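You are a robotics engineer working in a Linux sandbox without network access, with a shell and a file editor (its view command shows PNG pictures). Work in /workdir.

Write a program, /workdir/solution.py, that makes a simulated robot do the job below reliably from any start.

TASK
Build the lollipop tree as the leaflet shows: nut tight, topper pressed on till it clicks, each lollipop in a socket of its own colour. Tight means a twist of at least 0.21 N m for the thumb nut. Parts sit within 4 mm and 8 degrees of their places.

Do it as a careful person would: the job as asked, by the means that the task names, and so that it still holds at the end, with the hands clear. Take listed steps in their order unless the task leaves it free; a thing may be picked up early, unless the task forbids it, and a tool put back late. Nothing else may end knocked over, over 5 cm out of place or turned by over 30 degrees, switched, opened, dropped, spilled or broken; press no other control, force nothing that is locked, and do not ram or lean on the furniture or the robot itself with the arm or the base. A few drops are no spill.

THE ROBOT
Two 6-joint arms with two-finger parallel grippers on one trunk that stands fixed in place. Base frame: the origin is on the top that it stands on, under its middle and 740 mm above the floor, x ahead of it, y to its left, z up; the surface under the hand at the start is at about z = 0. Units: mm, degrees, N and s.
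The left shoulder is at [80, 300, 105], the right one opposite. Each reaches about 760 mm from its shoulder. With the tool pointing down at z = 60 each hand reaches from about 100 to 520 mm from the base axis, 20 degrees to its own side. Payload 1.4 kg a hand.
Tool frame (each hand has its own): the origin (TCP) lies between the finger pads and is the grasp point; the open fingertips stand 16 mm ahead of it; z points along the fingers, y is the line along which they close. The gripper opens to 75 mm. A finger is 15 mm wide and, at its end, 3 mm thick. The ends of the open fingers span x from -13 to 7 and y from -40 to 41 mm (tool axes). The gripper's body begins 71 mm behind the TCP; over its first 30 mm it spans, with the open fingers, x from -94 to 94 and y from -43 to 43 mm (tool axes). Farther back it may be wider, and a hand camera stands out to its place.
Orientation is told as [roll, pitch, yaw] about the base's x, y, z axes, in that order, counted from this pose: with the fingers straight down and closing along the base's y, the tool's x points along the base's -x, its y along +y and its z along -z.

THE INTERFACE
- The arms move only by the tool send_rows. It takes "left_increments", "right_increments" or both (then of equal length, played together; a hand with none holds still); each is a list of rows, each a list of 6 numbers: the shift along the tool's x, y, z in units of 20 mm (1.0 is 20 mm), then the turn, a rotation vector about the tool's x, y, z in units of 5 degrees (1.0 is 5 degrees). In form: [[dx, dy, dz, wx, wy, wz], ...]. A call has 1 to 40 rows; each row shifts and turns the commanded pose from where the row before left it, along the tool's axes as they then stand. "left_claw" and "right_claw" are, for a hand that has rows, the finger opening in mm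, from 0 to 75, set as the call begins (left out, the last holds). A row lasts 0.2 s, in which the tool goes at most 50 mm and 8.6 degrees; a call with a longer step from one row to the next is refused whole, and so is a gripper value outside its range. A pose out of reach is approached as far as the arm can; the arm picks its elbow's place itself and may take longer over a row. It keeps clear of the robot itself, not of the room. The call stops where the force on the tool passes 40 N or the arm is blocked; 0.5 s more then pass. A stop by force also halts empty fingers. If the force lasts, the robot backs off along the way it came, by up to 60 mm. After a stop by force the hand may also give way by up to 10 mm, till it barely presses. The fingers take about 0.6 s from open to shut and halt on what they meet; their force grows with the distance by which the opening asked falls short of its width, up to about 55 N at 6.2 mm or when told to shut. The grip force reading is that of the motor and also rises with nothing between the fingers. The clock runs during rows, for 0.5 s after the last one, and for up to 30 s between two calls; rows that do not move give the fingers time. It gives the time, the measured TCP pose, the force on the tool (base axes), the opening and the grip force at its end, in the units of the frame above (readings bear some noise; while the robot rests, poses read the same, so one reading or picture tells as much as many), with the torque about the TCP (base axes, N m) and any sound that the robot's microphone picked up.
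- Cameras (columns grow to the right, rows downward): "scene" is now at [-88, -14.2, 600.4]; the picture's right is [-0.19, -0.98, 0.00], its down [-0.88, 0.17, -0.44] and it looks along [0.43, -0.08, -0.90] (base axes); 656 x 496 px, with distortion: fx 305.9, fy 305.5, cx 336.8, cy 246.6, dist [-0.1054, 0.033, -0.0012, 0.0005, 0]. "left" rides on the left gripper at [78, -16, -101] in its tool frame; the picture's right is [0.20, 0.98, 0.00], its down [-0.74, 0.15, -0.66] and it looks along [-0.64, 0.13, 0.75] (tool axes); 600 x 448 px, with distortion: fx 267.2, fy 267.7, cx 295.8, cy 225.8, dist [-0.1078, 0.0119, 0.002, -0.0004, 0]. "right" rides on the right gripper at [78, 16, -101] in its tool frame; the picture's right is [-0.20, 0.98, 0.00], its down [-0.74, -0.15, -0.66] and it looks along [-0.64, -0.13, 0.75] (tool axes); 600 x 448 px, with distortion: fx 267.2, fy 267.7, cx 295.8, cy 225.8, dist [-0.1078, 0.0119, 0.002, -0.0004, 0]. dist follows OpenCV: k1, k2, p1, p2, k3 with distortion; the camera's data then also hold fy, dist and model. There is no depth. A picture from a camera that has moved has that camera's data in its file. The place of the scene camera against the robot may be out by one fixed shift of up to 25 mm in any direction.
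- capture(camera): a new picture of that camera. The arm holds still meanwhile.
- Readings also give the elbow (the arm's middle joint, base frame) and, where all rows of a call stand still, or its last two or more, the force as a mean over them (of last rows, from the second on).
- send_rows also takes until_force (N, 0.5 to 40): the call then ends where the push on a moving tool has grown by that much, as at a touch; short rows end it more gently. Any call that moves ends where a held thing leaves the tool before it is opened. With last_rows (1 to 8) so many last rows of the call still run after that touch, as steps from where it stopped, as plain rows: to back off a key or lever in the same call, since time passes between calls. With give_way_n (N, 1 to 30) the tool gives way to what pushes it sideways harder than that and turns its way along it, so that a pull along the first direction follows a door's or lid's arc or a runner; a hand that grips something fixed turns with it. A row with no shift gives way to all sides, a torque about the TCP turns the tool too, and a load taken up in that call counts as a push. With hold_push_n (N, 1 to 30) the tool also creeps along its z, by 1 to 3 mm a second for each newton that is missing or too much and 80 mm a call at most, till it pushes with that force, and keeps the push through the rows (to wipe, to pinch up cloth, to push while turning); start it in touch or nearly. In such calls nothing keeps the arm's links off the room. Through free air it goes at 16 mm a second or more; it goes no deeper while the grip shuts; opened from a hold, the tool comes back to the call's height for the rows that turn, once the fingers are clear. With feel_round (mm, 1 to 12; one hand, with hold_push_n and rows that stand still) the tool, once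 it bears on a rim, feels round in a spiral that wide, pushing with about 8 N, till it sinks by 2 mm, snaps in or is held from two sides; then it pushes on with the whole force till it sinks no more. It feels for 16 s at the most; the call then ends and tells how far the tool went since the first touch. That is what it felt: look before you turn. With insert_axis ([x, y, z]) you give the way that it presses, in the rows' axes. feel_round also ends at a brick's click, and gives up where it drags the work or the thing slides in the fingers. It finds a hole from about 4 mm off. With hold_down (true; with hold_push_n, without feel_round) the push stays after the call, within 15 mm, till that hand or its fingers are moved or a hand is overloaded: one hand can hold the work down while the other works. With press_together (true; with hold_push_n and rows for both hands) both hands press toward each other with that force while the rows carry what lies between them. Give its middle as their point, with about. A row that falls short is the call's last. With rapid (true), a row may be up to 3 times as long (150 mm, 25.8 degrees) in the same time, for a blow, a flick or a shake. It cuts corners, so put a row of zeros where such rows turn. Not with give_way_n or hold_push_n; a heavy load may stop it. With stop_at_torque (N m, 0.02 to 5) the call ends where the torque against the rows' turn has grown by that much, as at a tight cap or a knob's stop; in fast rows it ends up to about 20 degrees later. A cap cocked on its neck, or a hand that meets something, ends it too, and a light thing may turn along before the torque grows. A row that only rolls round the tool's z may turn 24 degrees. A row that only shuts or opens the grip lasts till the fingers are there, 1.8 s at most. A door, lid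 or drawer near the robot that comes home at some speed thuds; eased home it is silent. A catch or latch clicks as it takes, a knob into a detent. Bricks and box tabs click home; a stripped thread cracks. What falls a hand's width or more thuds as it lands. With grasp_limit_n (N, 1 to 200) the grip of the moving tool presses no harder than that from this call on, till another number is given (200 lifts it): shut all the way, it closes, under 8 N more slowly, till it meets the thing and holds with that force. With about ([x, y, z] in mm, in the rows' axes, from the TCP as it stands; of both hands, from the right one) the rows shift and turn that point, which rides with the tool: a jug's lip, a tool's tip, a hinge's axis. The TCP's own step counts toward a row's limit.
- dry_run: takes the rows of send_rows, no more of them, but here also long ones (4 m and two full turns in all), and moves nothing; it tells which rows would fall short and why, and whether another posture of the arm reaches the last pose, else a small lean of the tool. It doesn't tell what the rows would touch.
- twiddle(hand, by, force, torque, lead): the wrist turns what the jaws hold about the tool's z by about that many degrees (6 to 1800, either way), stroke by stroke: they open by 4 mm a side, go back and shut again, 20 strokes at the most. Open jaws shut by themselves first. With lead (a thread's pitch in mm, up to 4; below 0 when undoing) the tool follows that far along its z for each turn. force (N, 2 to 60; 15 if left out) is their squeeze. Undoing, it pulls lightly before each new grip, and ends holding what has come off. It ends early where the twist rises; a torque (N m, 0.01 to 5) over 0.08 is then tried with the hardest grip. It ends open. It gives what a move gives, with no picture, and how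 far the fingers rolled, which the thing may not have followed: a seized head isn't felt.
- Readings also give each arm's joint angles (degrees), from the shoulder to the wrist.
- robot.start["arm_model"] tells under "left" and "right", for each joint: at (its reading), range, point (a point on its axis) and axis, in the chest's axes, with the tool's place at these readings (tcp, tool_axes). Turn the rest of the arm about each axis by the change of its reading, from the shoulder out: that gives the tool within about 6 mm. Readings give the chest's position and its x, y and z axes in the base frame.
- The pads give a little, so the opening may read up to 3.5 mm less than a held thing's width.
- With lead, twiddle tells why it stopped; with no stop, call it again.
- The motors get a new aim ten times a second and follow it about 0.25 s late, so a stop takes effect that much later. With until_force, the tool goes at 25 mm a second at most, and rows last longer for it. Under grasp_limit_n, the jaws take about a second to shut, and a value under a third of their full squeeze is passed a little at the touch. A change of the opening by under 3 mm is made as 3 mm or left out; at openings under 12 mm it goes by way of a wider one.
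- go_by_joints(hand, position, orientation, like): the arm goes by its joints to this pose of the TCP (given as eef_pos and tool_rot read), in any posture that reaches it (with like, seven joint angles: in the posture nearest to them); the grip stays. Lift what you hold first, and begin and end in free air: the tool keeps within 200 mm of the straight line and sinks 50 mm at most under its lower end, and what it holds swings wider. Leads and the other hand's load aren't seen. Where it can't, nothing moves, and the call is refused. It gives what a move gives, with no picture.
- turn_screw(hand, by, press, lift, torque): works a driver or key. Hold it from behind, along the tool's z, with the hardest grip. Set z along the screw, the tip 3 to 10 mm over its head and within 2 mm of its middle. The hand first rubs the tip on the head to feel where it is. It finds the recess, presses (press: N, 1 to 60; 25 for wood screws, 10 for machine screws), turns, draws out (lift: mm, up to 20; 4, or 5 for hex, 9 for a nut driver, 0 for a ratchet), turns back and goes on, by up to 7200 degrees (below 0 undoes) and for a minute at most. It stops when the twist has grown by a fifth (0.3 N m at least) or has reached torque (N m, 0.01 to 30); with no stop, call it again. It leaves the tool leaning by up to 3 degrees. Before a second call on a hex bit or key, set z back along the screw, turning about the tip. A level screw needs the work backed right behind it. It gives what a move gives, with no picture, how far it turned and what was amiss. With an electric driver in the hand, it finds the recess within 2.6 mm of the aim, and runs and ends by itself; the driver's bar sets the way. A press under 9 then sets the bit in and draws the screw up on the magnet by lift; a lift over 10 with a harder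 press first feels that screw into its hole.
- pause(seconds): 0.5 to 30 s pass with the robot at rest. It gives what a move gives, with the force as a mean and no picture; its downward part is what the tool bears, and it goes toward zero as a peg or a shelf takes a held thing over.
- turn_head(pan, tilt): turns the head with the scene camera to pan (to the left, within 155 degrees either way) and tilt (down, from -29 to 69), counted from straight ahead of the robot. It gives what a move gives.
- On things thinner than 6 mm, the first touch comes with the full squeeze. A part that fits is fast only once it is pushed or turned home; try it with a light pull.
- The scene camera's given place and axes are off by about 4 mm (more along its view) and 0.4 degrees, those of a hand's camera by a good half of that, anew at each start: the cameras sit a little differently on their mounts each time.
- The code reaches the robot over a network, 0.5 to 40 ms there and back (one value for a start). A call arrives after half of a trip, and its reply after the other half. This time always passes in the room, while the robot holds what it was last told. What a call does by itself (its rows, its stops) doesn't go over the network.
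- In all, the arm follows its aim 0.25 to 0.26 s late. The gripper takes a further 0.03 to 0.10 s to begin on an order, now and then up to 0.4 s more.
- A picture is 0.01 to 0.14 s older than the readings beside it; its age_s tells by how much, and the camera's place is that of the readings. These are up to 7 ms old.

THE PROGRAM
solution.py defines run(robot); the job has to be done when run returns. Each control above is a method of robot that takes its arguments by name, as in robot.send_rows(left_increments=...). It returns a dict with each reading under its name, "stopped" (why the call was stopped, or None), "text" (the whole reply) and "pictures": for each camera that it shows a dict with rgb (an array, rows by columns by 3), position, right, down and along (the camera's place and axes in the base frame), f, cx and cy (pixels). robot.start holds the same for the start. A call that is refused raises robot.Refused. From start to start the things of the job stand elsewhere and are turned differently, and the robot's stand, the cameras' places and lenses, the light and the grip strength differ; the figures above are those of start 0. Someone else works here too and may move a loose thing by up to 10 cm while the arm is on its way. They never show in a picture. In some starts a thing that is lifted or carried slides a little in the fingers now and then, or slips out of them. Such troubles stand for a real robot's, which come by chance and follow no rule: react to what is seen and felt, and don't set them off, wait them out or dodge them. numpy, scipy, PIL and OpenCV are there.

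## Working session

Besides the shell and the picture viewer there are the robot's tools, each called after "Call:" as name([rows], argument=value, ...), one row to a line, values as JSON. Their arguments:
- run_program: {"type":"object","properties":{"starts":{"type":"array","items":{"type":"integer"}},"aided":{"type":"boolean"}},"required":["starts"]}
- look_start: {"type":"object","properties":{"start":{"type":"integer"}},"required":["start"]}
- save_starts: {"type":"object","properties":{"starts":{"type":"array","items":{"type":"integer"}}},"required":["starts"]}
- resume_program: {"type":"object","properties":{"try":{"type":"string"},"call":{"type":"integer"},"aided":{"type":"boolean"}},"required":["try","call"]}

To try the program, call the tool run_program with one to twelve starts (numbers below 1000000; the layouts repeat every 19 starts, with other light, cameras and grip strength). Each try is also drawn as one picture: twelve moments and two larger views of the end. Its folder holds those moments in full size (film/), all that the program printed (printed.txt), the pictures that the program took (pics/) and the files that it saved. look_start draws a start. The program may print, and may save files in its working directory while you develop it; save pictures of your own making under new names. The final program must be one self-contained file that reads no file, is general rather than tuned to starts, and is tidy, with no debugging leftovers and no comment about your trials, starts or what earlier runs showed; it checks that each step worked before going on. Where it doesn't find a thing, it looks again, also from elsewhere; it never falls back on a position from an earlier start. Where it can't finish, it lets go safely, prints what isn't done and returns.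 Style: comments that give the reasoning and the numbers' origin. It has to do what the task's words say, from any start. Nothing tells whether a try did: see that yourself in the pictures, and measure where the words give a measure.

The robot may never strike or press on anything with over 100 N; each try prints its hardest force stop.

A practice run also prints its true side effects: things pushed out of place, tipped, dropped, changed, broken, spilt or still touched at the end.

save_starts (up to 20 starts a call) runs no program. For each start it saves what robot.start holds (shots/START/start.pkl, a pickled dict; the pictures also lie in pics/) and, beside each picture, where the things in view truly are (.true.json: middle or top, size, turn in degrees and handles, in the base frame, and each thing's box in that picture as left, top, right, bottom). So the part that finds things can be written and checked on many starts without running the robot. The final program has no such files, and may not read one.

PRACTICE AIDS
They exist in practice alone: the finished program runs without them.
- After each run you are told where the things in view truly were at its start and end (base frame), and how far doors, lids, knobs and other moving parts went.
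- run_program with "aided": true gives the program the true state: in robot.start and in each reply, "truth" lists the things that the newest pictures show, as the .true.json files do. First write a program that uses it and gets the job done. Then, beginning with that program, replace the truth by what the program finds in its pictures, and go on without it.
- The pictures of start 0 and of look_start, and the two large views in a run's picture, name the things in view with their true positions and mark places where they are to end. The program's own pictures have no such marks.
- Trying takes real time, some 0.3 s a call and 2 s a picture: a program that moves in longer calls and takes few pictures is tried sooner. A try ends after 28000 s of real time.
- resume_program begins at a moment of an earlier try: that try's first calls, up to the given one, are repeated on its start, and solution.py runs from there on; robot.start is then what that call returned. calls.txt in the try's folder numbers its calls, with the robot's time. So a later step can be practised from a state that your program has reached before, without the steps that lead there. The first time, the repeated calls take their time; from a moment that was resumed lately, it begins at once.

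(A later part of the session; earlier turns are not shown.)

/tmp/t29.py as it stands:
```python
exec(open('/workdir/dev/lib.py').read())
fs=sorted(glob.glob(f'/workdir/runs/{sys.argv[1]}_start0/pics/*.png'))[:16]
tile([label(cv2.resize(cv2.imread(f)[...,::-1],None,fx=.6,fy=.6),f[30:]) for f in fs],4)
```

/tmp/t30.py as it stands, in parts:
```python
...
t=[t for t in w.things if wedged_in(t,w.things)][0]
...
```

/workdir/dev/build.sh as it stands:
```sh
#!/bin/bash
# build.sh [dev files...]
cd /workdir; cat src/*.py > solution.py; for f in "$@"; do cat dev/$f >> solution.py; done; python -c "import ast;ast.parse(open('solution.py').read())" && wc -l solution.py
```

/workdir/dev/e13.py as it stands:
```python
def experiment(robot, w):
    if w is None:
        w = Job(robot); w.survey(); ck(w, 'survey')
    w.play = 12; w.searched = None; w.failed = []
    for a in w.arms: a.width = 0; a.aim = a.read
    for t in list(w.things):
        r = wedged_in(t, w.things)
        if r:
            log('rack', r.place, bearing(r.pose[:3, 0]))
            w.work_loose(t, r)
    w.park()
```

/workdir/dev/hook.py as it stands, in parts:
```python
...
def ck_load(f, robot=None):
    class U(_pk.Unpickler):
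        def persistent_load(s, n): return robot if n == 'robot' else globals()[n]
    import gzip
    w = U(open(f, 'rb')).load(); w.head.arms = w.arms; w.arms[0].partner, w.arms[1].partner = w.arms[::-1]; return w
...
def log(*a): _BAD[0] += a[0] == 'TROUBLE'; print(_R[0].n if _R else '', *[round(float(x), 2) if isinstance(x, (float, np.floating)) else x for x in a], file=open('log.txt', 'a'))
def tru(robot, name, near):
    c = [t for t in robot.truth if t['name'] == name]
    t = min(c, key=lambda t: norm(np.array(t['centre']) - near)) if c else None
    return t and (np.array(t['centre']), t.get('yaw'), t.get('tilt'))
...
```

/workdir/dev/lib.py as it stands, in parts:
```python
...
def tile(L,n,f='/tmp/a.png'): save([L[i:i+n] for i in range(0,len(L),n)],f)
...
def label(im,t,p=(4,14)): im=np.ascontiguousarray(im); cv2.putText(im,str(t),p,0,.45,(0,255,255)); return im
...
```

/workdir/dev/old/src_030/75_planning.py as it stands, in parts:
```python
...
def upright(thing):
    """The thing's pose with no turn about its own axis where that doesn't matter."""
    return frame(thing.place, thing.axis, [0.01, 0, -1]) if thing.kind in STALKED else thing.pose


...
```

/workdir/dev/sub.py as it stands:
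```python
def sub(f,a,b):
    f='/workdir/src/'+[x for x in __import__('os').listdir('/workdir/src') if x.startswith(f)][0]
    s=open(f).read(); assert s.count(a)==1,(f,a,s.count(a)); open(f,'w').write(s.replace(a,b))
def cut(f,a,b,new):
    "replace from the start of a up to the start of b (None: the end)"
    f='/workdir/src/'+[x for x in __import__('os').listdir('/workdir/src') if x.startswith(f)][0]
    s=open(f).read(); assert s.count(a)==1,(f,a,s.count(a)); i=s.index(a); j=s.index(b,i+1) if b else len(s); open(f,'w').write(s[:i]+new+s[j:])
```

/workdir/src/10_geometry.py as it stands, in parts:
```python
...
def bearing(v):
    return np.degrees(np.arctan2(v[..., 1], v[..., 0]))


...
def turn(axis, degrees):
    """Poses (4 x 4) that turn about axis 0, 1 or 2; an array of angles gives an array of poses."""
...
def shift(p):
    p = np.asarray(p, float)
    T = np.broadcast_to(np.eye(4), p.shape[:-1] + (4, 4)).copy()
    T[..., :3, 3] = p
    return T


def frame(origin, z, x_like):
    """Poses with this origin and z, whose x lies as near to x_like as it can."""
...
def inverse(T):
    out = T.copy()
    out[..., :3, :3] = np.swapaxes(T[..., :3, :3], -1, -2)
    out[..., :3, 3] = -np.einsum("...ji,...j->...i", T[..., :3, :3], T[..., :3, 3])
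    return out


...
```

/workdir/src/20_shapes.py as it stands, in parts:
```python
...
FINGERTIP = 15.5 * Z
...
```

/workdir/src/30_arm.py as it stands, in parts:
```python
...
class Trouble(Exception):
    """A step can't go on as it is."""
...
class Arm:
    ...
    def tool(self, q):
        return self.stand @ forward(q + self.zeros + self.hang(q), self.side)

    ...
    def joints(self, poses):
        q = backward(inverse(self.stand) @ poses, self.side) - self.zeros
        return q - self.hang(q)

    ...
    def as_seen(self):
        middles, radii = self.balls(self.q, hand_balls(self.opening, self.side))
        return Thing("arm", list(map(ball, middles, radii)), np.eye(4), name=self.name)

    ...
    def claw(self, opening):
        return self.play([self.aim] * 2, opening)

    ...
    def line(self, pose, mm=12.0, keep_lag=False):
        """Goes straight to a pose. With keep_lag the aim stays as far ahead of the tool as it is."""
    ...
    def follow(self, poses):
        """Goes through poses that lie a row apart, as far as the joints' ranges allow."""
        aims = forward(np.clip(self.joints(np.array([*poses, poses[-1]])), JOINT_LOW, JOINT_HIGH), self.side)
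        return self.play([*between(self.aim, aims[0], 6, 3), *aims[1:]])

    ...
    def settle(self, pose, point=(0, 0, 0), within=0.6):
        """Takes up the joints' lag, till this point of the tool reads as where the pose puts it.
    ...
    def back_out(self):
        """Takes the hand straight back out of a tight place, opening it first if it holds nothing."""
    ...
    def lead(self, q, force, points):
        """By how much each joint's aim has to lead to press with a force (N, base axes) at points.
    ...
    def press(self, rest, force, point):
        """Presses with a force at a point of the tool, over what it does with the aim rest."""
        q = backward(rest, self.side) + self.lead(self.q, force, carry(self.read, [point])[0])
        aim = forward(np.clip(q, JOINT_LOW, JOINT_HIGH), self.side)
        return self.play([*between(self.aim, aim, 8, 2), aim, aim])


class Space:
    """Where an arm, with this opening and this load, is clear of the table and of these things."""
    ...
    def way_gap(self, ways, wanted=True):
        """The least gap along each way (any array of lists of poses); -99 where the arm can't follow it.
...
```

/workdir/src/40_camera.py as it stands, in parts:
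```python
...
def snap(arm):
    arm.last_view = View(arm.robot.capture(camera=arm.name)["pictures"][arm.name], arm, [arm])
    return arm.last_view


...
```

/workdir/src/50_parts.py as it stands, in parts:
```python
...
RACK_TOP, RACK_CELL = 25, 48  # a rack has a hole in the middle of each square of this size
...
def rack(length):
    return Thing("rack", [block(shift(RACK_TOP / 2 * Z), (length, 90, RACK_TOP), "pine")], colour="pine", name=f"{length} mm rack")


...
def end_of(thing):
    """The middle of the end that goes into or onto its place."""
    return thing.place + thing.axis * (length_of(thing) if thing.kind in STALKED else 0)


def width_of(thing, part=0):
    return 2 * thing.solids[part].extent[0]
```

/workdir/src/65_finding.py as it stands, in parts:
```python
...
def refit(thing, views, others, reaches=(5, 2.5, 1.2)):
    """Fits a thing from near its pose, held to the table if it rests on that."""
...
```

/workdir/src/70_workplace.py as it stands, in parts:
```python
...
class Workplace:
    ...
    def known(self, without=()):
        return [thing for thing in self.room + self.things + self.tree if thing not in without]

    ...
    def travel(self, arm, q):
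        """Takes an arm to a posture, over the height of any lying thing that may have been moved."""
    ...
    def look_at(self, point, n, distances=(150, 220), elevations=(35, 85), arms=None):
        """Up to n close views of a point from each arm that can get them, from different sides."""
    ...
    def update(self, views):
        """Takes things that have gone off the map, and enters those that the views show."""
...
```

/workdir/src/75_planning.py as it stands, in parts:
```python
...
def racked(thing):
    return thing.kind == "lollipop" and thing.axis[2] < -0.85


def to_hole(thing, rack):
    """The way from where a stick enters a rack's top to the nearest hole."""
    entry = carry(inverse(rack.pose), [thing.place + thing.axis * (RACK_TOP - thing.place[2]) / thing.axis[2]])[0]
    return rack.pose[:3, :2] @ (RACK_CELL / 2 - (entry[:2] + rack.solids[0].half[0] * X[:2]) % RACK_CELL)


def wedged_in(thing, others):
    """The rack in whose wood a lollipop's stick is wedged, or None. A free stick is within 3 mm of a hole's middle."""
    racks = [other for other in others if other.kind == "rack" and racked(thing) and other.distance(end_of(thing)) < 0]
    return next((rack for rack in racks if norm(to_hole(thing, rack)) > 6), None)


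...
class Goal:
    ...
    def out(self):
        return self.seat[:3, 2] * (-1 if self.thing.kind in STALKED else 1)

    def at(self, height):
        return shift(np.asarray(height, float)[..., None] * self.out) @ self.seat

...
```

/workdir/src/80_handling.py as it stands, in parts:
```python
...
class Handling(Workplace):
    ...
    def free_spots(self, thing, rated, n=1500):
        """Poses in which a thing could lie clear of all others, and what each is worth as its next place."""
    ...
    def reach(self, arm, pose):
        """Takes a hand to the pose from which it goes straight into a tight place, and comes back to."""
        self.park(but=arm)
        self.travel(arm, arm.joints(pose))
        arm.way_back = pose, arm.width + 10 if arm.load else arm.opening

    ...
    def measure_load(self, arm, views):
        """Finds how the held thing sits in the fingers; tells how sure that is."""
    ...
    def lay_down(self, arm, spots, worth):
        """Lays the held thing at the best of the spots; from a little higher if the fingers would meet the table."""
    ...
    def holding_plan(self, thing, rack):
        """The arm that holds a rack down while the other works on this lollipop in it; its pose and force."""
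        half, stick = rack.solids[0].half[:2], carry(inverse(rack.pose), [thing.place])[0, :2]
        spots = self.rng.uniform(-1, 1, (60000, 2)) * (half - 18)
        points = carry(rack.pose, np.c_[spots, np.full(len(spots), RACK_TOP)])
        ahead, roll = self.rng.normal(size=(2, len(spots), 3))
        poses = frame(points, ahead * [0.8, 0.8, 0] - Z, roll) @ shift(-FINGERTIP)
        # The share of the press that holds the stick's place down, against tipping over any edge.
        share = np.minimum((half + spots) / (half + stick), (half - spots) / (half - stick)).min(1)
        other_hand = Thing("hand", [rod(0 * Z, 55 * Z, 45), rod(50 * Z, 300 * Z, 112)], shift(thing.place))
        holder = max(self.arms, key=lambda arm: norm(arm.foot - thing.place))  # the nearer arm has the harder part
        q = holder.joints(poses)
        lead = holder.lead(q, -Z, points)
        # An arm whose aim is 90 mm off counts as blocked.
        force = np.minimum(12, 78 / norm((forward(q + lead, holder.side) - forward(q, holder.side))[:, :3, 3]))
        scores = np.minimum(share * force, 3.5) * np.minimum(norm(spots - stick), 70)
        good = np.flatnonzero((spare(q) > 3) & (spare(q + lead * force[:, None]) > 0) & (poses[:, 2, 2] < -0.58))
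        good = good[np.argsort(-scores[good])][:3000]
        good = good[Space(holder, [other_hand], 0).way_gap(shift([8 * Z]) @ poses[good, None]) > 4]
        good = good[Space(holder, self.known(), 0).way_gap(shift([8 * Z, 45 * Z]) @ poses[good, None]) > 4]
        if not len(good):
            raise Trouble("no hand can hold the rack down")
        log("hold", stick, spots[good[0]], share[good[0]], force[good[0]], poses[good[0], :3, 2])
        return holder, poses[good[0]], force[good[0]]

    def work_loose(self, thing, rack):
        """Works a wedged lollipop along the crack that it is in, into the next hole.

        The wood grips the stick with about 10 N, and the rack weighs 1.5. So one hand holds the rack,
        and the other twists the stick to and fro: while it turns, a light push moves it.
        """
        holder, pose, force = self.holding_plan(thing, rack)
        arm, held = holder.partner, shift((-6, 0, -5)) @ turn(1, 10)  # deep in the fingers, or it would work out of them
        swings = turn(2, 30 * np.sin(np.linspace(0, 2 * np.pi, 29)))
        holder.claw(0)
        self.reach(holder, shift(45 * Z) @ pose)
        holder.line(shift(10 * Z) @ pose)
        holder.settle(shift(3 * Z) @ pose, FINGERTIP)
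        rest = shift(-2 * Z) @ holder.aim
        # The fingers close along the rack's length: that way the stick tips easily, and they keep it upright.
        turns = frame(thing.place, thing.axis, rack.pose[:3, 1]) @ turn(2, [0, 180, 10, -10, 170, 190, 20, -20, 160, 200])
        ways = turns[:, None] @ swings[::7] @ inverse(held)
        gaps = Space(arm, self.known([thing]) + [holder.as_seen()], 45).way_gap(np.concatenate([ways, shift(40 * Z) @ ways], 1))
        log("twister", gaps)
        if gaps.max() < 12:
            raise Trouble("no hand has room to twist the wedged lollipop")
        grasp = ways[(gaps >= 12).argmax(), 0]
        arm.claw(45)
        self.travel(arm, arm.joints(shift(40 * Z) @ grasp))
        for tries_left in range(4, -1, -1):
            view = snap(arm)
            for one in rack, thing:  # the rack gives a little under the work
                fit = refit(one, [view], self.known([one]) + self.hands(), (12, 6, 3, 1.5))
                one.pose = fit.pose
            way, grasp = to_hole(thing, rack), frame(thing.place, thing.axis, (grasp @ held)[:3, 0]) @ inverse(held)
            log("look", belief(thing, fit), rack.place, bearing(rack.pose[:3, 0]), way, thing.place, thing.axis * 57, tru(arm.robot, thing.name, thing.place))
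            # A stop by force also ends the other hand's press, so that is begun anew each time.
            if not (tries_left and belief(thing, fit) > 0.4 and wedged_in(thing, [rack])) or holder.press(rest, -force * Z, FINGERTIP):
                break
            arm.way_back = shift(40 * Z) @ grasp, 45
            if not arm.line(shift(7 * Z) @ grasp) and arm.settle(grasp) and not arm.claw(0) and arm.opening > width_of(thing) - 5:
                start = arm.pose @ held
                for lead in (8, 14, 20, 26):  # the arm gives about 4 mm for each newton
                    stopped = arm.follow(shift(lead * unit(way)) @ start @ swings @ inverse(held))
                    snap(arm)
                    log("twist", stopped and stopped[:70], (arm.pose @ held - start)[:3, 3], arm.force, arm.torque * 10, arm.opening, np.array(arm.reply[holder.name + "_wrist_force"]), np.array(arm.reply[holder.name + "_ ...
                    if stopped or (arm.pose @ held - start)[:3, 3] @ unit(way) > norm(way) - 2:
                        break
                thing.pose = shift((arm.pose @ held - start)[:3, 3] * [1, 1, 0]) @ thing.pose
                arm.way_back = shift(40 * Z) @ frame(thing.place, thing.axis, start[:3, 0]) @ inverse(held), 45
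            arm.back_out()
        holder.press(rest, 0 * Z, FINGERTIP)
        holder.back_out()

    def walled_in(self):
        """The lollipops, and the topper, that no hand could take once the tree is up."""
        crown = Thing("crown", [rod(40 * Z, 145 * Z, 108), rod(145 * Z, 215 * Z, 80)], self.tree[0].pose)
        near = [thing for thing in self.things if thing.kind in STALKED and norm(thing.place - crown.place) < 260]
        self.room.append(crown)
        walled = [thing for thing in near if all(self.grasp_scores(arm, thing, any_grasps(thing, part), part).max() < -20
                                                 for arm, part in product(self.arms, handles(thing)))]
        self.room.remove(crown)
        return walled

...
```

View /tmp/a.png

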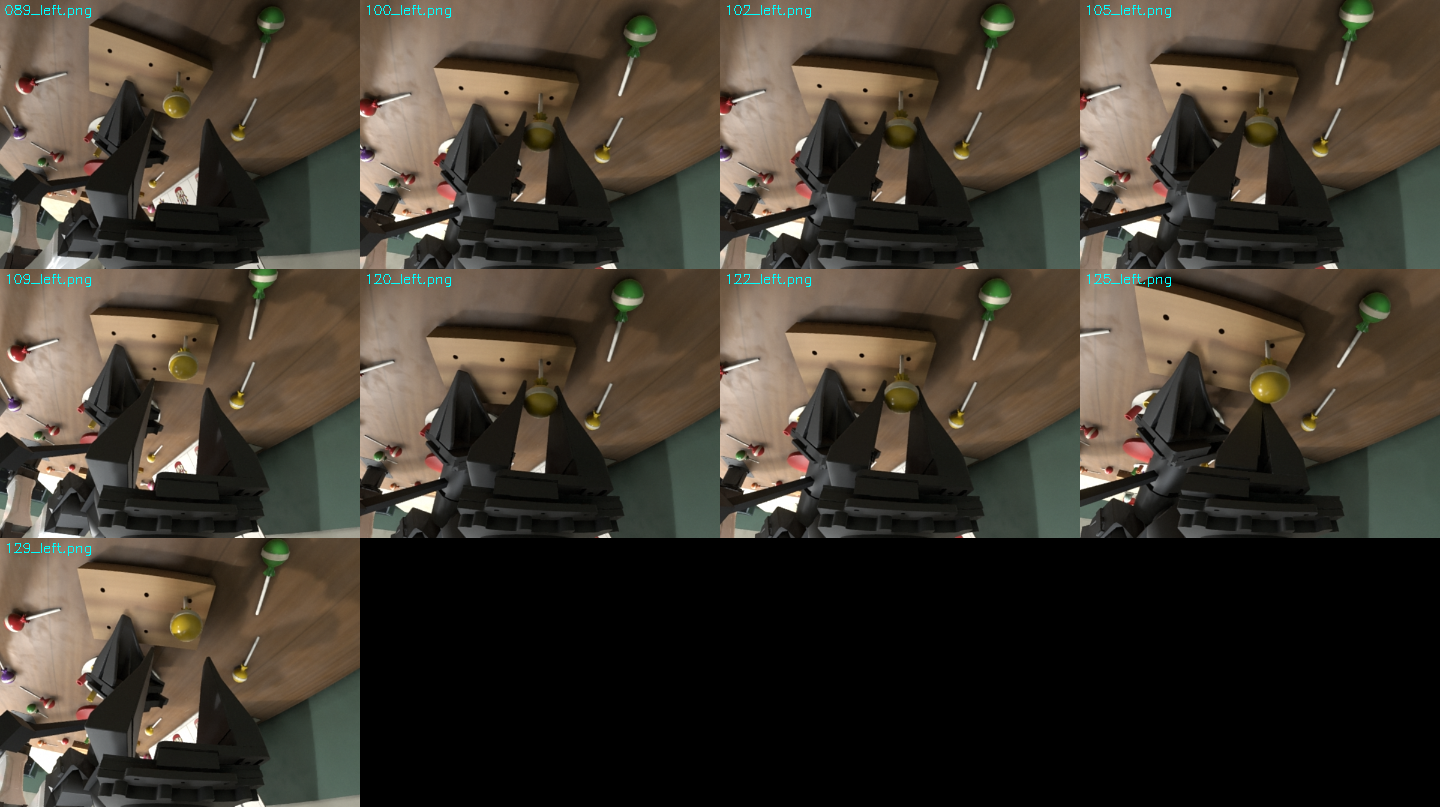

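```bash
cd /workdir; cat > /tmp/ed1.py <<'EOF'
exec(open('/workdir/dev/sub.py').read())
cut('80', '    def work_loose(', '    def walled_in(', '''    def work_loose(self, thing, rack):
        """Works a wedged lollipop out of its rack and lays it down, or leaves it where it has got to.

        The wood grips the stick with about 10 N, and the rack weighs 1.5. So one hand holds the rack,
        and the other twists the stick to and fro: while it turns, a light pull draws it out.
        """
        holder, pose, force = self.holding_plan(thing, rack)
        arm, held = holder.partner, shift((-10, 0, -5)) @ turn(1, 45)  # deep in the fingers, or it would work out of them
        swings = turn(2, 30 * np.sin(np.linspace(0, 2 * np.pi, 29)))
        holder.claw(0)
        self.reach(holder, shift(45 * Z) @ pose)
        holder.line(shift(10 * Z) @ pose)
        holder.settle(shift(3 * Z) @ pose, FINGERTIP)
        rest = shift(-2 * Z) @ holder.aim
        # The fingers close along the rack's length: that way the stick tips easily, and they keep it upright.
        turns = frame(thing.place, thing.axis, rack.pose[:3, 1]) @ turn(2, np.add.outer([0, 10, -10, 20, -20, 30, -30], [0, 180]).ravel())
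        ways = turns[:, None] @ swings[::7] @ inverse(held)
        gaps = Space(arm, self.known([thing]) + [holder.as_seen()], 45).way_gap(np.concatenate([ways, shift(40 * Z) @ ways], 1))
        log("twister", gaps)
        if gaps.max() < 10:
            raise Trouble("no hand has room to twist the wedged lollipop")
        grasp = ways[(gaps >= 10).argmax(), 0]
        arm.claw(45)
        self.travel(arm, arm.joints(shift(40 * Z) @ grasp))
        holder.press(rest, -force * Z, FINGERTIP)
        thing.pose = refit(thing, [snap(arm)], self.known([thing])).pose
        stance = frame(np.zeros(3), thing.axis, (grasp @ held)[:3, 0])
        grasp = shift(thing.place) @ stance @ inverse(held)
        arm.way_back = shift(40 * Z) @ grasp, 45
        self.things.remove(thing)
        stopped = arm.line(shift(7 * Z) @ grasp) or not arm.settle(grasp) or arm.claw(0)
        for _ in range(12):
            thing.pose = shift((arm.pose @ held)[:3, 3]) @ stance
            log("twist", stopped and stopped[:70], end_of(thing), arm.force, arm.torque * 10, arm.opening, np.array(arm.reply[holder.name + "_wrist_force"]), np.array(arm.reply[holder.name + "_eef_pos"]), tru(arm.robot, thing.name, thing.place))
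            if stopped or arm.opening < width_of(thing) - 5:
                break
            if end_of(thing)[2] > RACK_TOP + 6:
                arm.load, arm.width, arm.way_back = thing.at(held), width_of(thing), (shift(25 * Z) @ arm.pose, 45)
                break
            q = arm.joints(shift(3 * Z) @ thing.pose @ swings @ inverse(held))
            stopped = arm.follow(arm.tool(q + arm.lead(q, 3 * Z, thing.place)))
            snap(arm)
        arm.back_out()
        holder.press(rest, 0 * Z, FINGERTIP)
        holder.back_out()
        if arm.load:
            self.measure_load(arm, [snap(arm)])
            self.lay_down(arm, *self.free_spots(arm.held, None))
        views = self.look_at(rack.place + RACK_TOP * Z, 2, (220, 300), (45, 85))
        rack.pose = refit(rack, views, self.known([rack]), (16, 8, 4, 2)).pose
        self.update(views)
        log("rack", rack.place, bearing(rack.pose[:3, 0]), [(t.place, to_hole(t, rack)) for t in self.things if racked(t)])

''')
EOF
python /tmp/ed1.py; dev/build.sh hook.py e13.py
```

```text
2815 solution.py
```

Call:
resume_program(try="023_start0", call=60, aided=true)

```text
start 0: the program ran to its end; ended at 120 s after 4 calls; force stops 0; side effects: lt block is still touched; picture: runs/042_start0/film.png
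truly, at the start (base frame, mm): short sleeve middle [485.0, 202.0, 11.0], turned -13.0 degrees; long sleeve middle [312.0, 422.0, 23.0], turned -7.0 degrees; large tier middle [325.0, 115.0, 15.0], turned -89.0 degrees; small tier middle [324.0, -253.0, 15.0], turned 13.0 degrees; red lollipop middle [141.0, -32.0, 9.0], turned 76.0 degrees; yellow lollipop middle [273.0, -493.0, 9.0], turned 78.0 degrees; red lollipop middle [259.0, -555.0, 9.0], turned 91.0 degrees; yellow lollipop middle [348.0, 326.0, 51.0], turned 108.0 degrees; red lollipop middle [180.0, -387.0, 9.0], turned 151.0 degrees; yellow lollipop middle [453.0, -32.0, 9.0], turned -5.0 degrees; red lollipop middle [167.0, 216.0, 9.0], turned -56.0 degrees; yellow lollipop middle [495.0, 290.0, 9.0], turned 19.0 degrees; green lollipop middle [130.0, -134.0, 9.0], turned -158.0 degrees; purple lollipop middle [82.0, 62.0, 9.0], turned 15.0 degrees; orange lollipop middle [112.0, -498.0, 9.0], turned -120.0 degrees; green lollipop middle [424.0, 395.0, 9.0], turned -146.0 degrees
truly, at the end (base frame, mm): long sleeve middle [312.0, 422.0, 23.0], turned -7.0 degrees; large tier middle [325.0, 115.0, 15.0], turned -89.0 degrees; red lollipop middle [141.0, -32.0, 9.0], turned 76.0 degrees; yellow lollipop middle [273.0, -493.0, 9.0], turned 78.0 degrees; red lollipop middle [259.0, -555.0, 9.0], turned 91.0 degrees; yellow lollipop middle [347.0, 326.0, 51.0], turned 117.0 degrees; red lollipop middle [180.0, -387.0, 9.0], turned 151.0 degrees; red lollipop middle [167.0, 216.0, 9.0], turned -56.0 degrees; yellow lollipop middle [495.0, 290.0, 9.0], turned 19.0 degrees; green lollipop middle [130.0, -134.0, 9.0], turned -158.0 degrees; purple lollipop middle [82.0, 62.0, 9.0], turned 15.0 degrees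; orange lollipop middle [112.0, -498.0, 9.0], turned -120.0 degrees; green lollipop middle [424.0, 395.0, 9.0], turned -146.0 degrees; purple lollipop middle [447.0, -320.0, 9.0], turned -159.0 degrees; orange lollipop middle [405.0, -561.0, 9.0], turned 41.0 degrees; pink topper middle [536.0, -370.0, 18.0], turned -89.0 degrees
Traceback (most recent call last):
  File "solution.py", line 2792, in run
    try: experiment(robot, _resume(robot))
         ~~~~~~~~~~^^^^^^^^^^^^^^^^^^^^^^^
  File "solution.py", line 2814, in experiment
    w.work_loose(t, r)
    ~~~~~~~~~~~~^^^^^^
  File "solution.py", line 2177, in work_loose
    raise Trouble("no hand has room to twist the wedged lollipop")
<run_path>.Trouble: no hand has room to twist the wedged lollipop
```

```bash
cd /workdir; cat runs/042_start0/log.txt; python /tmp/t29.py 042
```

```text
60 rack [310.4 299.5   0.2] 5.49
60 hold [35.3 26.7] [-20.3  -7.6] 0.48 7.56 [-0.   0.8 -0.6]
64 twister [-99.  -99.  -99.  -99.  -99.  -99.  -99.  -99.  -99.  -99.  -99.  -19.6 -99.  -99. ]Traceback (most recent call last):
  File "/tmp/t29.py", line 3, in <module>
    tile([label(cv2.resize(cv2.imread(f)[...,::-1],None,fx=.6,fy=.6),f[30:]) for f in fs],4)
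    ~~~~^^^^^^^^^^^^^^^^^^^^^^^^^^^^^^^^^^^^^^^^^^^^^^^^^^^^^^^^^^^^^^^^^^^^^^^^^^^^^^^^^^^^
  File "<string>", line 43, in tile
  File "<string>", line 41, in save
ValueError: max() iterable argument is empty
```

```bash
cd /workdir; cat /tmp/t30.py; cat > /tmp/t32.py <<'EOF'
exec(open('/workdir/dev/lib.py').read())
w=ck_load(open('/workdir/runs/023_start0/ck_60_survey.pkl','rb').name)
for a in w.arms: a.width=0
thing=[t for t in w.things if wedged_in(t,w.things)][0]; rack=wedged_in(thing,w.things)
holder,pose,force=w.holding_plan(thing,rack)
holder.q=holder.joints(pose); holder.opening=0
arm=holder.partner
yaws=np.arange(0,360,15.)
print('    ',yaws)
for amp in (30,20):
  swings = turn(2, amp * np.sin(np.linspace(0, 2 * np.pi, 29)))
  for slant in (-45,-30,-15,0,10,20,30,40,50):
    held=shift((-10,0,-5))@turn(1,slant)
    turns = frame(thing.place, thing.axis, rack.pose[:3, 1]) @ turn(2, yaws)
    ways = turns[:, None] @ swings[::7] @ inverse(held)
    gaps = Space(arm, w.known([thing]) + [holder.as_seen()], 45).way_gap(np.concatenate([ways, shift(40 * Z) @ ways], 1))
    print(amp,slant,gaps.round().astype(int))
EOF
python /tmp/t32.py
```

```text
exec(open('/workdir/dev/lib.py').read())
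def log(*a): print(*a)
w=ck_load('/workdir/runs/023_start0/ck_60_survey.pkl')
t=[t for t in w.things if wedged_in(t,w.things)][0]
t0=time.time(); w.holding_plan(t,wedged_in(t,w.things)); print(time.time()-t0)Traceback (most recent call last):
  File "/tmp/t32.py", line 5, in <module>
    holder,pose,force=w.holding_plan(thing,rack)
                      ~~~~~~~~~~~~~~^^^^^^^^^^^^
  File "/workdir/src/80_handling.py", line 253, in holding_plan
    log("hold", stick, spots[good[0]], share[good[0]], force[good[0]], poses[good[0], :3, 2])
    ^^^
NameError: name 'log' is not defined
```

```bash
cd /workdir; sed -i '1a def log(*a): print(*a)' /tmp/t32.py; python /tmp/t32.py
```

```text
hold [35.32 26.72] [-20.35  -7.55] 0.48130979010652664 7.562410068367562 [-0.01  0.76 -0.65]
     [  0.  15.  30.  45.  60.  75.  90. 105. 120. 135. 150. 165. 180. 195. 210. 225. 240. 255. 270. 285. 300. 315. 330. 345.]
30 -45 [-99 -99 -99 -99 -99 -99 -99 -99 -99 -99 -99 -99 -99 -99 -99 -99 -99 -99 -99 -99 -99 -99 -99 -99]
30 -30 [-99 -99 -99 -99 -99 -99 -99 -99 -99 -99 -99   5 -99 -99 -99 -99 -99 -99 -99 -99 -99 -99 -99 -99]
30 -15 [ -1 -99 -99 -99 -99 -99 -99 -99 -99 -99 -99 -99  15   5 -99 -99 -99 -99 -99 -99 -99 -99 -99   5]
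30 0 [  8 -99 -99 -99 -99 -99 -99 -99 -99 -99 -99 -99  18  18  24  18  25  25  25  25  25  25  22  25]
30 10 [-99 -99 -99 -99 -99 -99 -99 -99 -99 -99 -99 -99 -99   1   4   1   4  11   4  11  25  25  25  25]
30 20 [-99 -99 -99 -99 -99 -99 -99 -99 -99 -99 -99 -99 -99  -7 -13  -7 -13   1 -13   1  25  25  25  17]
30 30 [-99 -99 -99 -99 -99 -99 -99 -99 -99 -99 -99 -99 -99  -3 -10  -7 -10  -7 -10   4  25  25  24 -99]
30 40 [-99 -99 -99 -99 -99 -99 -99 -99 -99 -99 -99 -99 -99 -99 -10  -4 -10  -4 -27  -2  25  25  11 -99]
30 50 [-99 -99 -99 -99 -99 -99 -99 -99 -99 -99 -99 -99 -99 -99 -99  -8 -19  -8 -11   7  25  18 -99 -99]
20 -45 [-99 -54 -99 -99 -99 -99 -99 -99 -99 -99 -99 -99 -99 -99 -99 -99 -99 -99 -99 -99 -99 -99 -99 -99]
20 -30 [-99 -16 -99 -99 -99 -99 -99 -99 -99 -99 -99  20 -99 -99 -99 -99 -99 -99 -99 -99 -99 -99 -99 -99]
20 -15 [ -1  -1 -99 -99 -99 -99 -99 -99 -99 -99 -99  24  22  11 -99 -99 -99 -99 -99 -99 -99 -99 -99   1]
20 0 [ 22 -99 -99 -99 -99 -99 -99 -99 -99 -99 -99 -99  19  18  18  21  25  25  25  25  25  25  23  24]
20 10 [ 21 -99 -99 -99 -99 -99 -99 -99 -99 -99 -99 -99   3   1   1   4   4   7   6  25  25  25  25  25]
20 20 [-99 -99 -99 -99 -99 -99 -99 -99 -99 -99 -99 -99  -4  -7  -8 -12 -13  -9  -7  20  25  25  25  25]
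20 30 [-99 -99 -99 -99 -99 -99 -99 -99 -99 -99 -99 -99 -99  -3  -6  -7 -10  -6  -5  23  25  25  25  16]
20 40 [-99 -99 -99 -99 -99 -99 -99 -99 -99 -99 -99 -99 -99 -14 -10  -4  -9 -18 -13  21  25  25  25 -99]
20 50 [-99 -99 -99 -99 -99 -99 -99 -99 -99 -99 -99 -99 -99 -99 -19  -8 -18 -11  -1  25  25  25  17 -99]
```

```bash
cd /workdir; python - <<'EOF'
exec(open('/workdir/dev/sub.py').read())
sub('80', "turn(2, np.add.outer([0, 10, -10, 20, -20, 30, -30], [0, 180]).ravel())", "turn(2, np.outer(np.arange(0, 61, 8), [1, -1, 1, -1]).ravel() + [0, 0, 180, 180] * 8)")
sub('80', "shift((-10, 0, -5)) @ turn(1, 45)", "shift((-10, 0, -5)) @ turn(1, 42)")
EOF
dev/build.sh hook.py e13.py
```

```text
2815 solution.py
```

Call:
resume_program(try="023_start0", call=60, aided=true)

```text
start 0: the program ran to its end; ended at 193 s after 36 calls; force stops 0; side effects: none; picture: runs/043_start0/film.png
truly, at the start (base frame, mm): short sleeve middle [485.0, 202.0, 11.0], turned -13.0 degrees; long sleeve middle [312.0, 422.0, 23.0], turned -7.0 degrees; large tier middle [325.0, 115.0, 15.0], turned -89.0 degrees; small tier middle [324.0, -253.0, 15.0], turned 13.0 degrees; red lollipop middle [141.0, -32.0, 9.0], turned 76.0 degrees; yellow lollipop middle [273.0, -493.0, 9.0], turned 78.0 degrees; red lollipop middle [259.0, -555.0, 9.0], turned 91.0 degrees; yellow lollipop middle [348.0, 326.0, 51.0], turned 108.0 degrees; red lollipop middle [180.0, -387.0, 9.0], turned 151.0 degrees; yellow lollipop middle [453.0, -32.0, 9.0], turned -5.0 degrees; red lollipop middle [167.0, 216.0, 9.0], turned -56.0 degrees; yellow lollipop middle [495.0, 290.0, 9.0], turned 19.0 degrees; green lollipop middle [130.0, -134.0, 9.0], turned -158.0 degrees; purple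 lollipop middle [82.0, 62.0, 9.0], turned 15.0 degrees; orange lollipop middle [112.0, -498.0, 9.0], turned -120.0 degrees; green lollipop middle [424.0, 395.0, 9.0], turned -146.0 degrees
truly, at the end (base frame, mm): short sleeve middle [485.0, 202.0, 11.0], turned -13.0 degrees; long sleeve middle [312.0, 422.0, 23.0], turned -7.0 degrees; large tier middle [325.0, 115.0, 15.0], turned -89.0 degrees; small tier middle [324.0, -253.0, 15.0], turned 13.0 degrees; red lollipop middle [141.0, -32.0, 9.0], turned 76.0 degrees; yellow lollipop middle [273.0, -493.0, 9.0], turned 78.0 degrees; red lollipop middle [259.0, -555.0, 9.0], turned 91.0 degrees; yellow lollipop middle [390.0, 284.0, 28.0], turned 74.0 degrees; red lollipop middle [180.0, -387.0, 9.0], turned 151.0 degrees; yellow lollipop middle [453.0, -32.0, 9.0], turned -5.0 degrees; red lollipop middle [167.0, 216.0, 9.0], turned -56.0 degrees; yellow lollipop middle [495.0, 290.0, 9.0], turned 19.0 degrees; green lollipop middle [130.0, -134.0, 9.0], turned -158.0 degrees; purple lollipop middle [82.0, 62.0, 9.0], turned 15.0 degrees; orange lollipop middle [112.0, -498.0, 9.0], turned -120.0 degrees; green lollipop middle [424.0, 395.0, 9.0], turned -146.0 degrees
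```

```bash
cd /workdir; cat runs/043_start0/log.txt; python /tmp/t29.py 043
```

```text
60 rack [310.4 299.5   0.2] 5.49
60 hold [35.3 26.7] [-20.3  -7.6] 0.48 7.56 [-0.   0.8 -0.6]
67 twister [-99.  -99.  -99.  -99.  -99.  -99.  -99.  -99.  -99.  -99.  -99.  -99.  -99.  -99.  -99.  -99.  -99.   12.4 -18.3 -99.  -99.   25.  -14.9 -99.  -99.   25.  -19.3 -99.  -99.   25.  -14.8 -99. ]
76 twist None [347.5 327.3   6.2] [ 0.5  0.8 -0.5] [-0.6 -0.3 -0.2] 24.6 [-0.3  1.3  6.8] [292.  274.2  43.1] (array([354., 323.,  50.]), 112.0, 15)
78 twist None [349.7 332.3  11.1] [-1.2  1.  -4.2] [ 0.2 -0.1 -4.5] 24.6 [ 0.6 -0.3  7.8] [298.6 270.7  43.7] (array([352., 332.,  58.]), 106.0, 26)
80 twist stopped in row 7 (left hand): the held thing left the tool; the comman [347.  330.2  20. ] [-0.1 -1.1  0.2] [ 0.3 -0.1 -0.2] 0.0 [-0.1 -0.3 -0.1] [301.  273.2  49.4] (array([362., 322.,  49.]), 92.0, 22)
95 rack [323.3 299.3   0.1] -9.16 []
```

View /tmp/a.png

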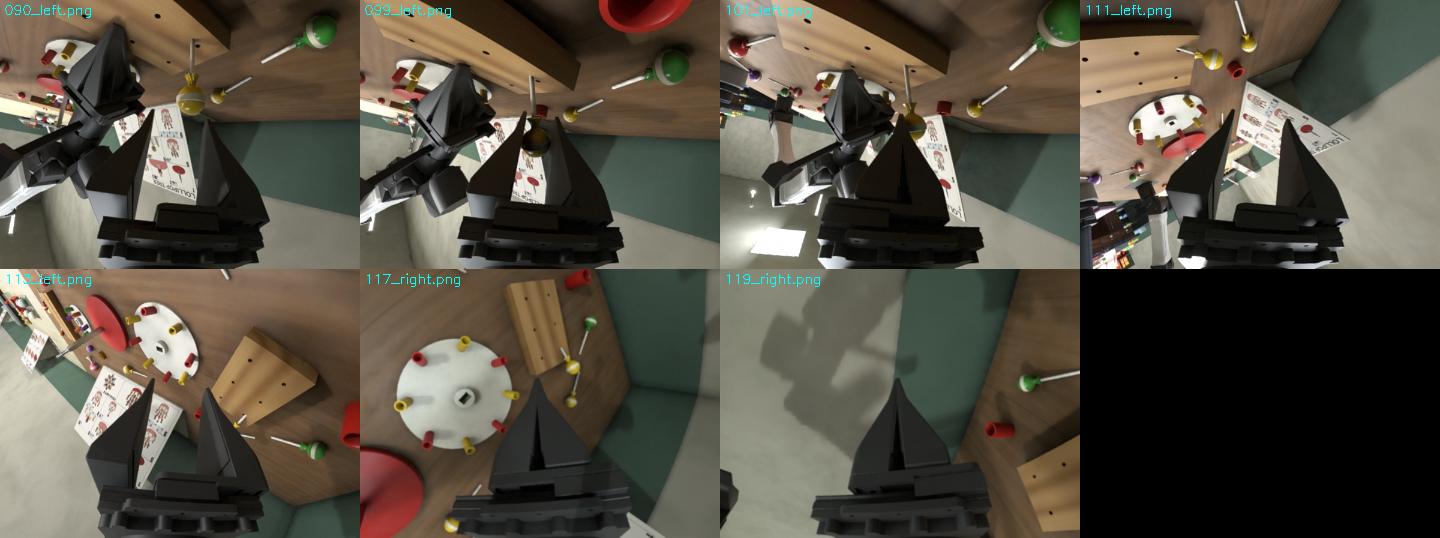

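```bash
cd /workdir; python - <<'EOF'
exec(open('/workdir/dev/sub.py').read())
sub('80', "turn(2, np.outer(np.arange(0, 61, 8), [1, -1, 1, -1]).ravel() + [0, 0, 180, 180] * 8)", "turn(2, [0, 180, 10, -10, 170, 190, 20, -20, 160, 200])")
sub('80', "shift((-10, 0, -5)) @ turn(1, 42)", "shift((-7, 0, -6)) @ turn(1, 5)")
sub('80', '''                arm.load, arm.width, arm.way_back = thing.at(held), width_of(thing), (shift(25 * Z) @ arm.pose, 45)
''', '''                # As it is laid down, its end meets the table first, and it swings in the pads to this slant.
                arm.load, arm.width = thing.at(held @ turn(1, 37)), width_of(thing)
                arm.way_back = shift(45 * Z) @ arm.pose, 45
''')
sub('80', '''            q = arm.joints(shift(3 * Z) @ thing.pose @ swings @ inverse(held))
            stopped = arm.follow(arm.tool(q + arm.lead(q, 3 * Z, thing.place)))
''', '''            stopped = arm.follow(shift(10 * Z) @ thing.pose @ swings @ inverse(held))  # 10 mm ahead, it pulls with 4 N
''')
sub('80', '''            self.measure_load(arm, [snap(arm)])
            self.lay_down(arm, *self.free_spots(arm.held, None))
        views''', '''            self.lay_down(arm, *self.free_spots(arm.held, None))
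            snap(arm)
        views''')
EOF
dev/build.sh hook.py e13.py
```

```text
2816 solution.py
```

Call:
resume_program(try="023_start0", call=60, aided=true)

```text
start 0: the program ran to its end; ended at 189 s after 35 calls; force stops 0; side effects: none; picture: runs/044_start0/film.png
truly, at the start (base frame, mm): short sleeve middle [485.0, 202.0, 11.0], turned -13.0 degrees; long sleeve middle [312.0, 422.0, 23.0], turned -7.0 degrees; large tier middle [325.0, 115.0, 15.0], turned -89.0 degrees; small tier middle [324.0, -253.0, 15.0], turned 13.0 degrees; red lollipop middle [141.0, -32.0, 9.0], turned 76.0 degrees; yellow lollipop middle [273.0, -493.0, 9.0], turned 78.0 degrees; red lollipop middle [259.0, -555.0, 9.0], turned 91.0 degrees; yellow lollipop middle [348.0, 326.0, 51.0], turned 108.0 degrees; red lollipop middle [180.0, -387.0, 9.0], turned 151.0 degrees; yellow lollipop middle [453.0, -32.0, 9.0], turned -5.0 degrees; red lollipop middle [167.0, 216.0, 9.0], turned -56.0 degrees; yellow lollipop middle [495.0, 290.0, 9.0], turned 19.0 degrees; green lollipop middle [130.0, -134.0, 9.0], turned -158.0 degrees; purple lollipop middle [82.0, 62.0, 9.0], turned 15.0 degrees; orange lollipop middle [112.0, -498.0, 9.0], turned -120.0 degrees; green lollipop middle [424.0, 395.0, 9.0], turned -146.0 degrees
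truly, at the end (base frame, mm): short sleeve middle [485.0, 202.0, 11.0], turned -13.0 degrees; long sleeve middle [312.0, 422.0, 23.0], turned -7.0 degrees; large tier middle [326.0, 118.0, 15.0], turned -90.0 degrees; small tier middle [324.0, -253.0, 15.0], turned 13.0 degrees; red lollipop middle [141.0, -32.0, 9.0], turned 76.0 degrees; yellow lollipop middle [273.0, -493.0, 9.0], turned 78.0 degrees; red lollipop middle [259.0, -555.0, 9.0], turned 91.0 degrees; yellow lollipop middle [342.0, 342.0, 51.0], turned 112.0 degrees; red lollipop middle [180.0, -387.0, 9.0], turned 151.0 degrees; yellow lollipop middle [453.0, -32.0, 9.0], turned -5.0 degrees; red lollipop middle [167.0, 216.0, 9.0], turned -56.0 degrees; yellow lollipop middle [495.0, 290.0, 9.0], turned 19.0 degrees; green lollipop middle [130.0, -134.0, 9.0], turned -158.0 degrees; purple lollipop middle [82.0, 62.0, 9.0], turned 15.0 degrees; orange lollipop middle [112.0, -498.0, 9.0], turned -120.0 degrees; green lollipop middle [424.0, 395.0, 9.0], turned -146.0 degrees
```

```bash
cd /workdir; cat runs/044_start0/log.txt; python /tmp/t29.py 044
```

```text
60 rack [310.4 299.5   0.2] 5.49
60 hold [35.3 26.7] [-20.3  -7.6] 0.48 7.56 [-0.   0.8 -0.6]
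66 twister [-99.   11.1 -99.   24.7 -99.   11.1 -99.   25.  -99.   12. ]
73 twist None [347.7 327.3   5.5] [ 1.2 -0.4  2.6] [-1.2  7.5  2.5] 24.6 [-0.8  1.3  6.9] [294.1 274.9  43.1] (array([352., 327.,  52.]), 112.0, 0)
75 twist None [346.5 327.2  10.5] [0.9 2.8 3.1] [-1.6  3.2 -1. ] 25.2 [-1.1  2.6  9. ] [297.  273.9  41.6] (array([350., 328.,  52.]), 105.0, 2)
77 twist None [346.5 327.3  19.8] [ 1.7 -0.7 -8.2] [-6.2  6.9 -1.5] 25.8 [-0.8 -2.4  8.4] [298.2 273.7  41.5] (array([351., 331.,  52.]), 108.0, 0)
79 twist stopped in row 24 (left hand): the held thing left the tool; the comma [348.  326.5  29. ] [ 2.4 -0.3  0.7] [0.3 0.5 0.5] 0.0 [ 1.7  0.9 -0.7] [302.2 277.7  50.1] (array([343., 341.,  51.]), 117.0, 0)
94 rack [299.7 312.1  -0. ] 9.12 [(array([338.1, 347.5,  81.4]), array([ 8.9,  0.8, -0. ]))]
```

```bash
cd /workdir; cat > /tmp/t33.py <<'EOF'
exec(open('/workdir/dev/lib.py').read())
fs=sum([sorted(glob.glob(f'/workdir/runs/{r}_start0/pics/*left.png'))[:n] for r,n in (('041',9),('038',7))],[])
tile([label(cv2.resize(cv2.imread(f)[60:220,230:390,::-1],None,fx=2.2,fy=2.2,interpolation=cv2.INTER_CUBIC),f[14:17]+f[29:]) for f in fs],4)
EOF
python /tmp/t33.py
```

```text
(no output)
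```

View /tmp/a.png

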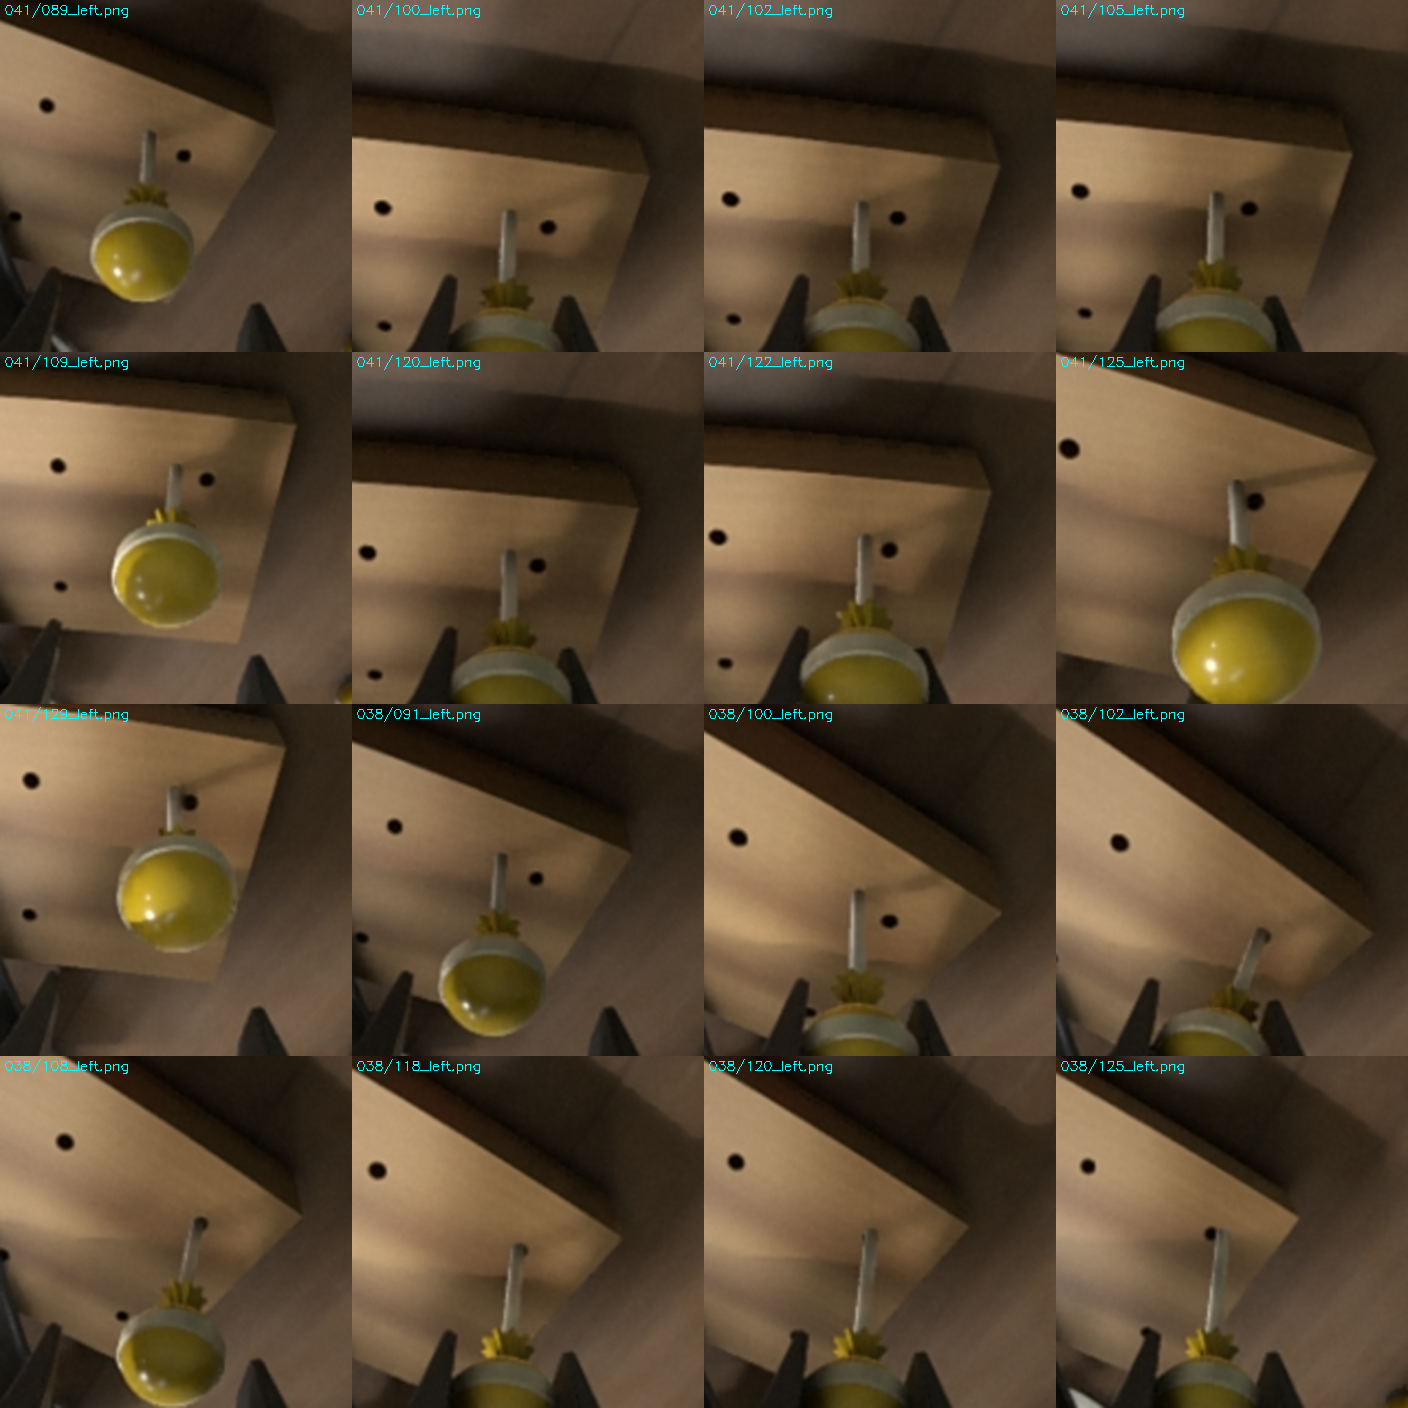

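```bash
cd /workdir; cat > /tmp/ed1.py <<'EOF'
exec(open('/workdir/dev/sub.py').read())
cut('80', '    def work_loose(', '    def walled_in(', '''    def work_loose(self, thing, rack):
        """Walks a wedged lollipop along the crack that it is in, into the next hole.

        The wood grips the stick with about 10 N, and the rack weighs 1.5, so pulling would only lift
        the rack. One hand holds that down, and the other twists the stick to and fro: each twist
        lets it creep by about a millimetre.
        """
        holder, pose, force = self.holding_plan(thing, rack)
        arm, held = holder.partner, shift((-7, 0, -6)) @ turn(1, 5)  # deep in the fingers, or it would work out of them
        way, swings = to_hole(thing, rack), turn(2, 30 * np.sin(np.linspace(0, 2 * np.pi, 29)))
        holder.claw(0)
        self.reach(holder, shift(45 * Z) @ pose)
        holder.line(shift(10 * Z) @ pose)
        holder.settle(shift(3 * Z) @ pose, FINGERTIP)
        rest = shift(-2 * Z) @ holder.aim
        # The fingers close along the rack's length: that way the stick tips easily, and they keep it upright.
        turns = frame(thing.place, thing.axis, rack.pose[:3, 1]) @ turn(2, [0, 180, 10, -10, 170, 190, 20, -20, 160, 200])
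        ways = turns[:, None] @ swings[::7] @ inverse(held)
        gaps = Space(arm, self.known([thing]) + [holder.as_seen()], 45).way_gap(np.concatenate([ways, shift(40 * Z) @ ways], 1))
        log("twister", gaps, way)
        if gaps.max() < 10:
            raise Trouble("no hand has room to twist the wedged lollipop")
        stance = turns[(gaps >= min(gaps.max(), 20)).argmax()]
        arm.claw(45)
        self.travel(arm, arm.joints(shift(40 * Z) @ stance @ inverse(held)))
        holder.press(rest, -force * Z, FINGERTIP)
        stance = shift(refit(thing, [snap(arm)], self.known([thing])).pose[:3, 3] - thing.place) @ stance
        grasp = stance @ inverse(held)
        arm.way_back = shift(40 * Z) @ grasp, 45
        stopped = arm.line(shift(7 * Z) @ grasp) or not arm.settle(grasp) or arm.claw(0)
        for done in range(14):
            log("twist", stopped and stopped[:70], (arm.pose @ held - stance)[:3, 3], arm.force, arm.torque * 10, arm.opening, np.array(arm.reply[holder.name + "_wrist_force"]), np.array(arm.reply[holder.name + "_eef_pos"]), tru(arm.robot, thing.name, thing.place))
            if stopped or arm.opening < width_of(thing) - 5:
                break
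            stopped = arm.follow(shift(way * min(1, done / 10)) @ stance @ swings @ inverse(held))
            snap(arm)
        arm.way_back = shift(40 * Z) @ arm.pose, 45
        arm.back_out()
        holder.press(rest, 0 * Z, FINGERTIP)
        holder.back_out()
        self.things.remove(thing)
        views = self.look_at(rack.place + 40 * Z, 2, (220, 300), (45, 85))
        rack.pose = refit(rack, views, self.known([rack]), (16, 8, 4, 2)).pose
        self.update(views)
        log("rack", rack.place, bearing(rack.pose[:3, 0]), [(t.place, to_hole(t, rack)) for t in self.things if racked(t)])

''')
sub('80', "way_gap(shift([8 * Z, 45 * Z]) @ poses[good, None]) > 4]", "way_gap(shift([8 * Z, 45 * Z]) @ poses[good, None]) > 7]")
EOF
python /tmp/ed1.py; dev/build.sh hook.py e13.py; python /tmp/t30.py
```

```text
2808 solution.pyTraceback (most recent call last):
  File "/tmp/t30.py", line 5, in <module>
    t0=time.time(); w.holding_plan(t,wedged_in(t,w.things)); print(time.time()-t0)
                    ~~~~~~~~~~~~~~^^^^^^^^^^^^^^^^^^^^^^^^^
  File "/workdir/src/80_handling.py", line 252, in holding_plan
    raise Trouble("no hand can hold the rack down")
Trouble: no hand can hold the rack down
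```

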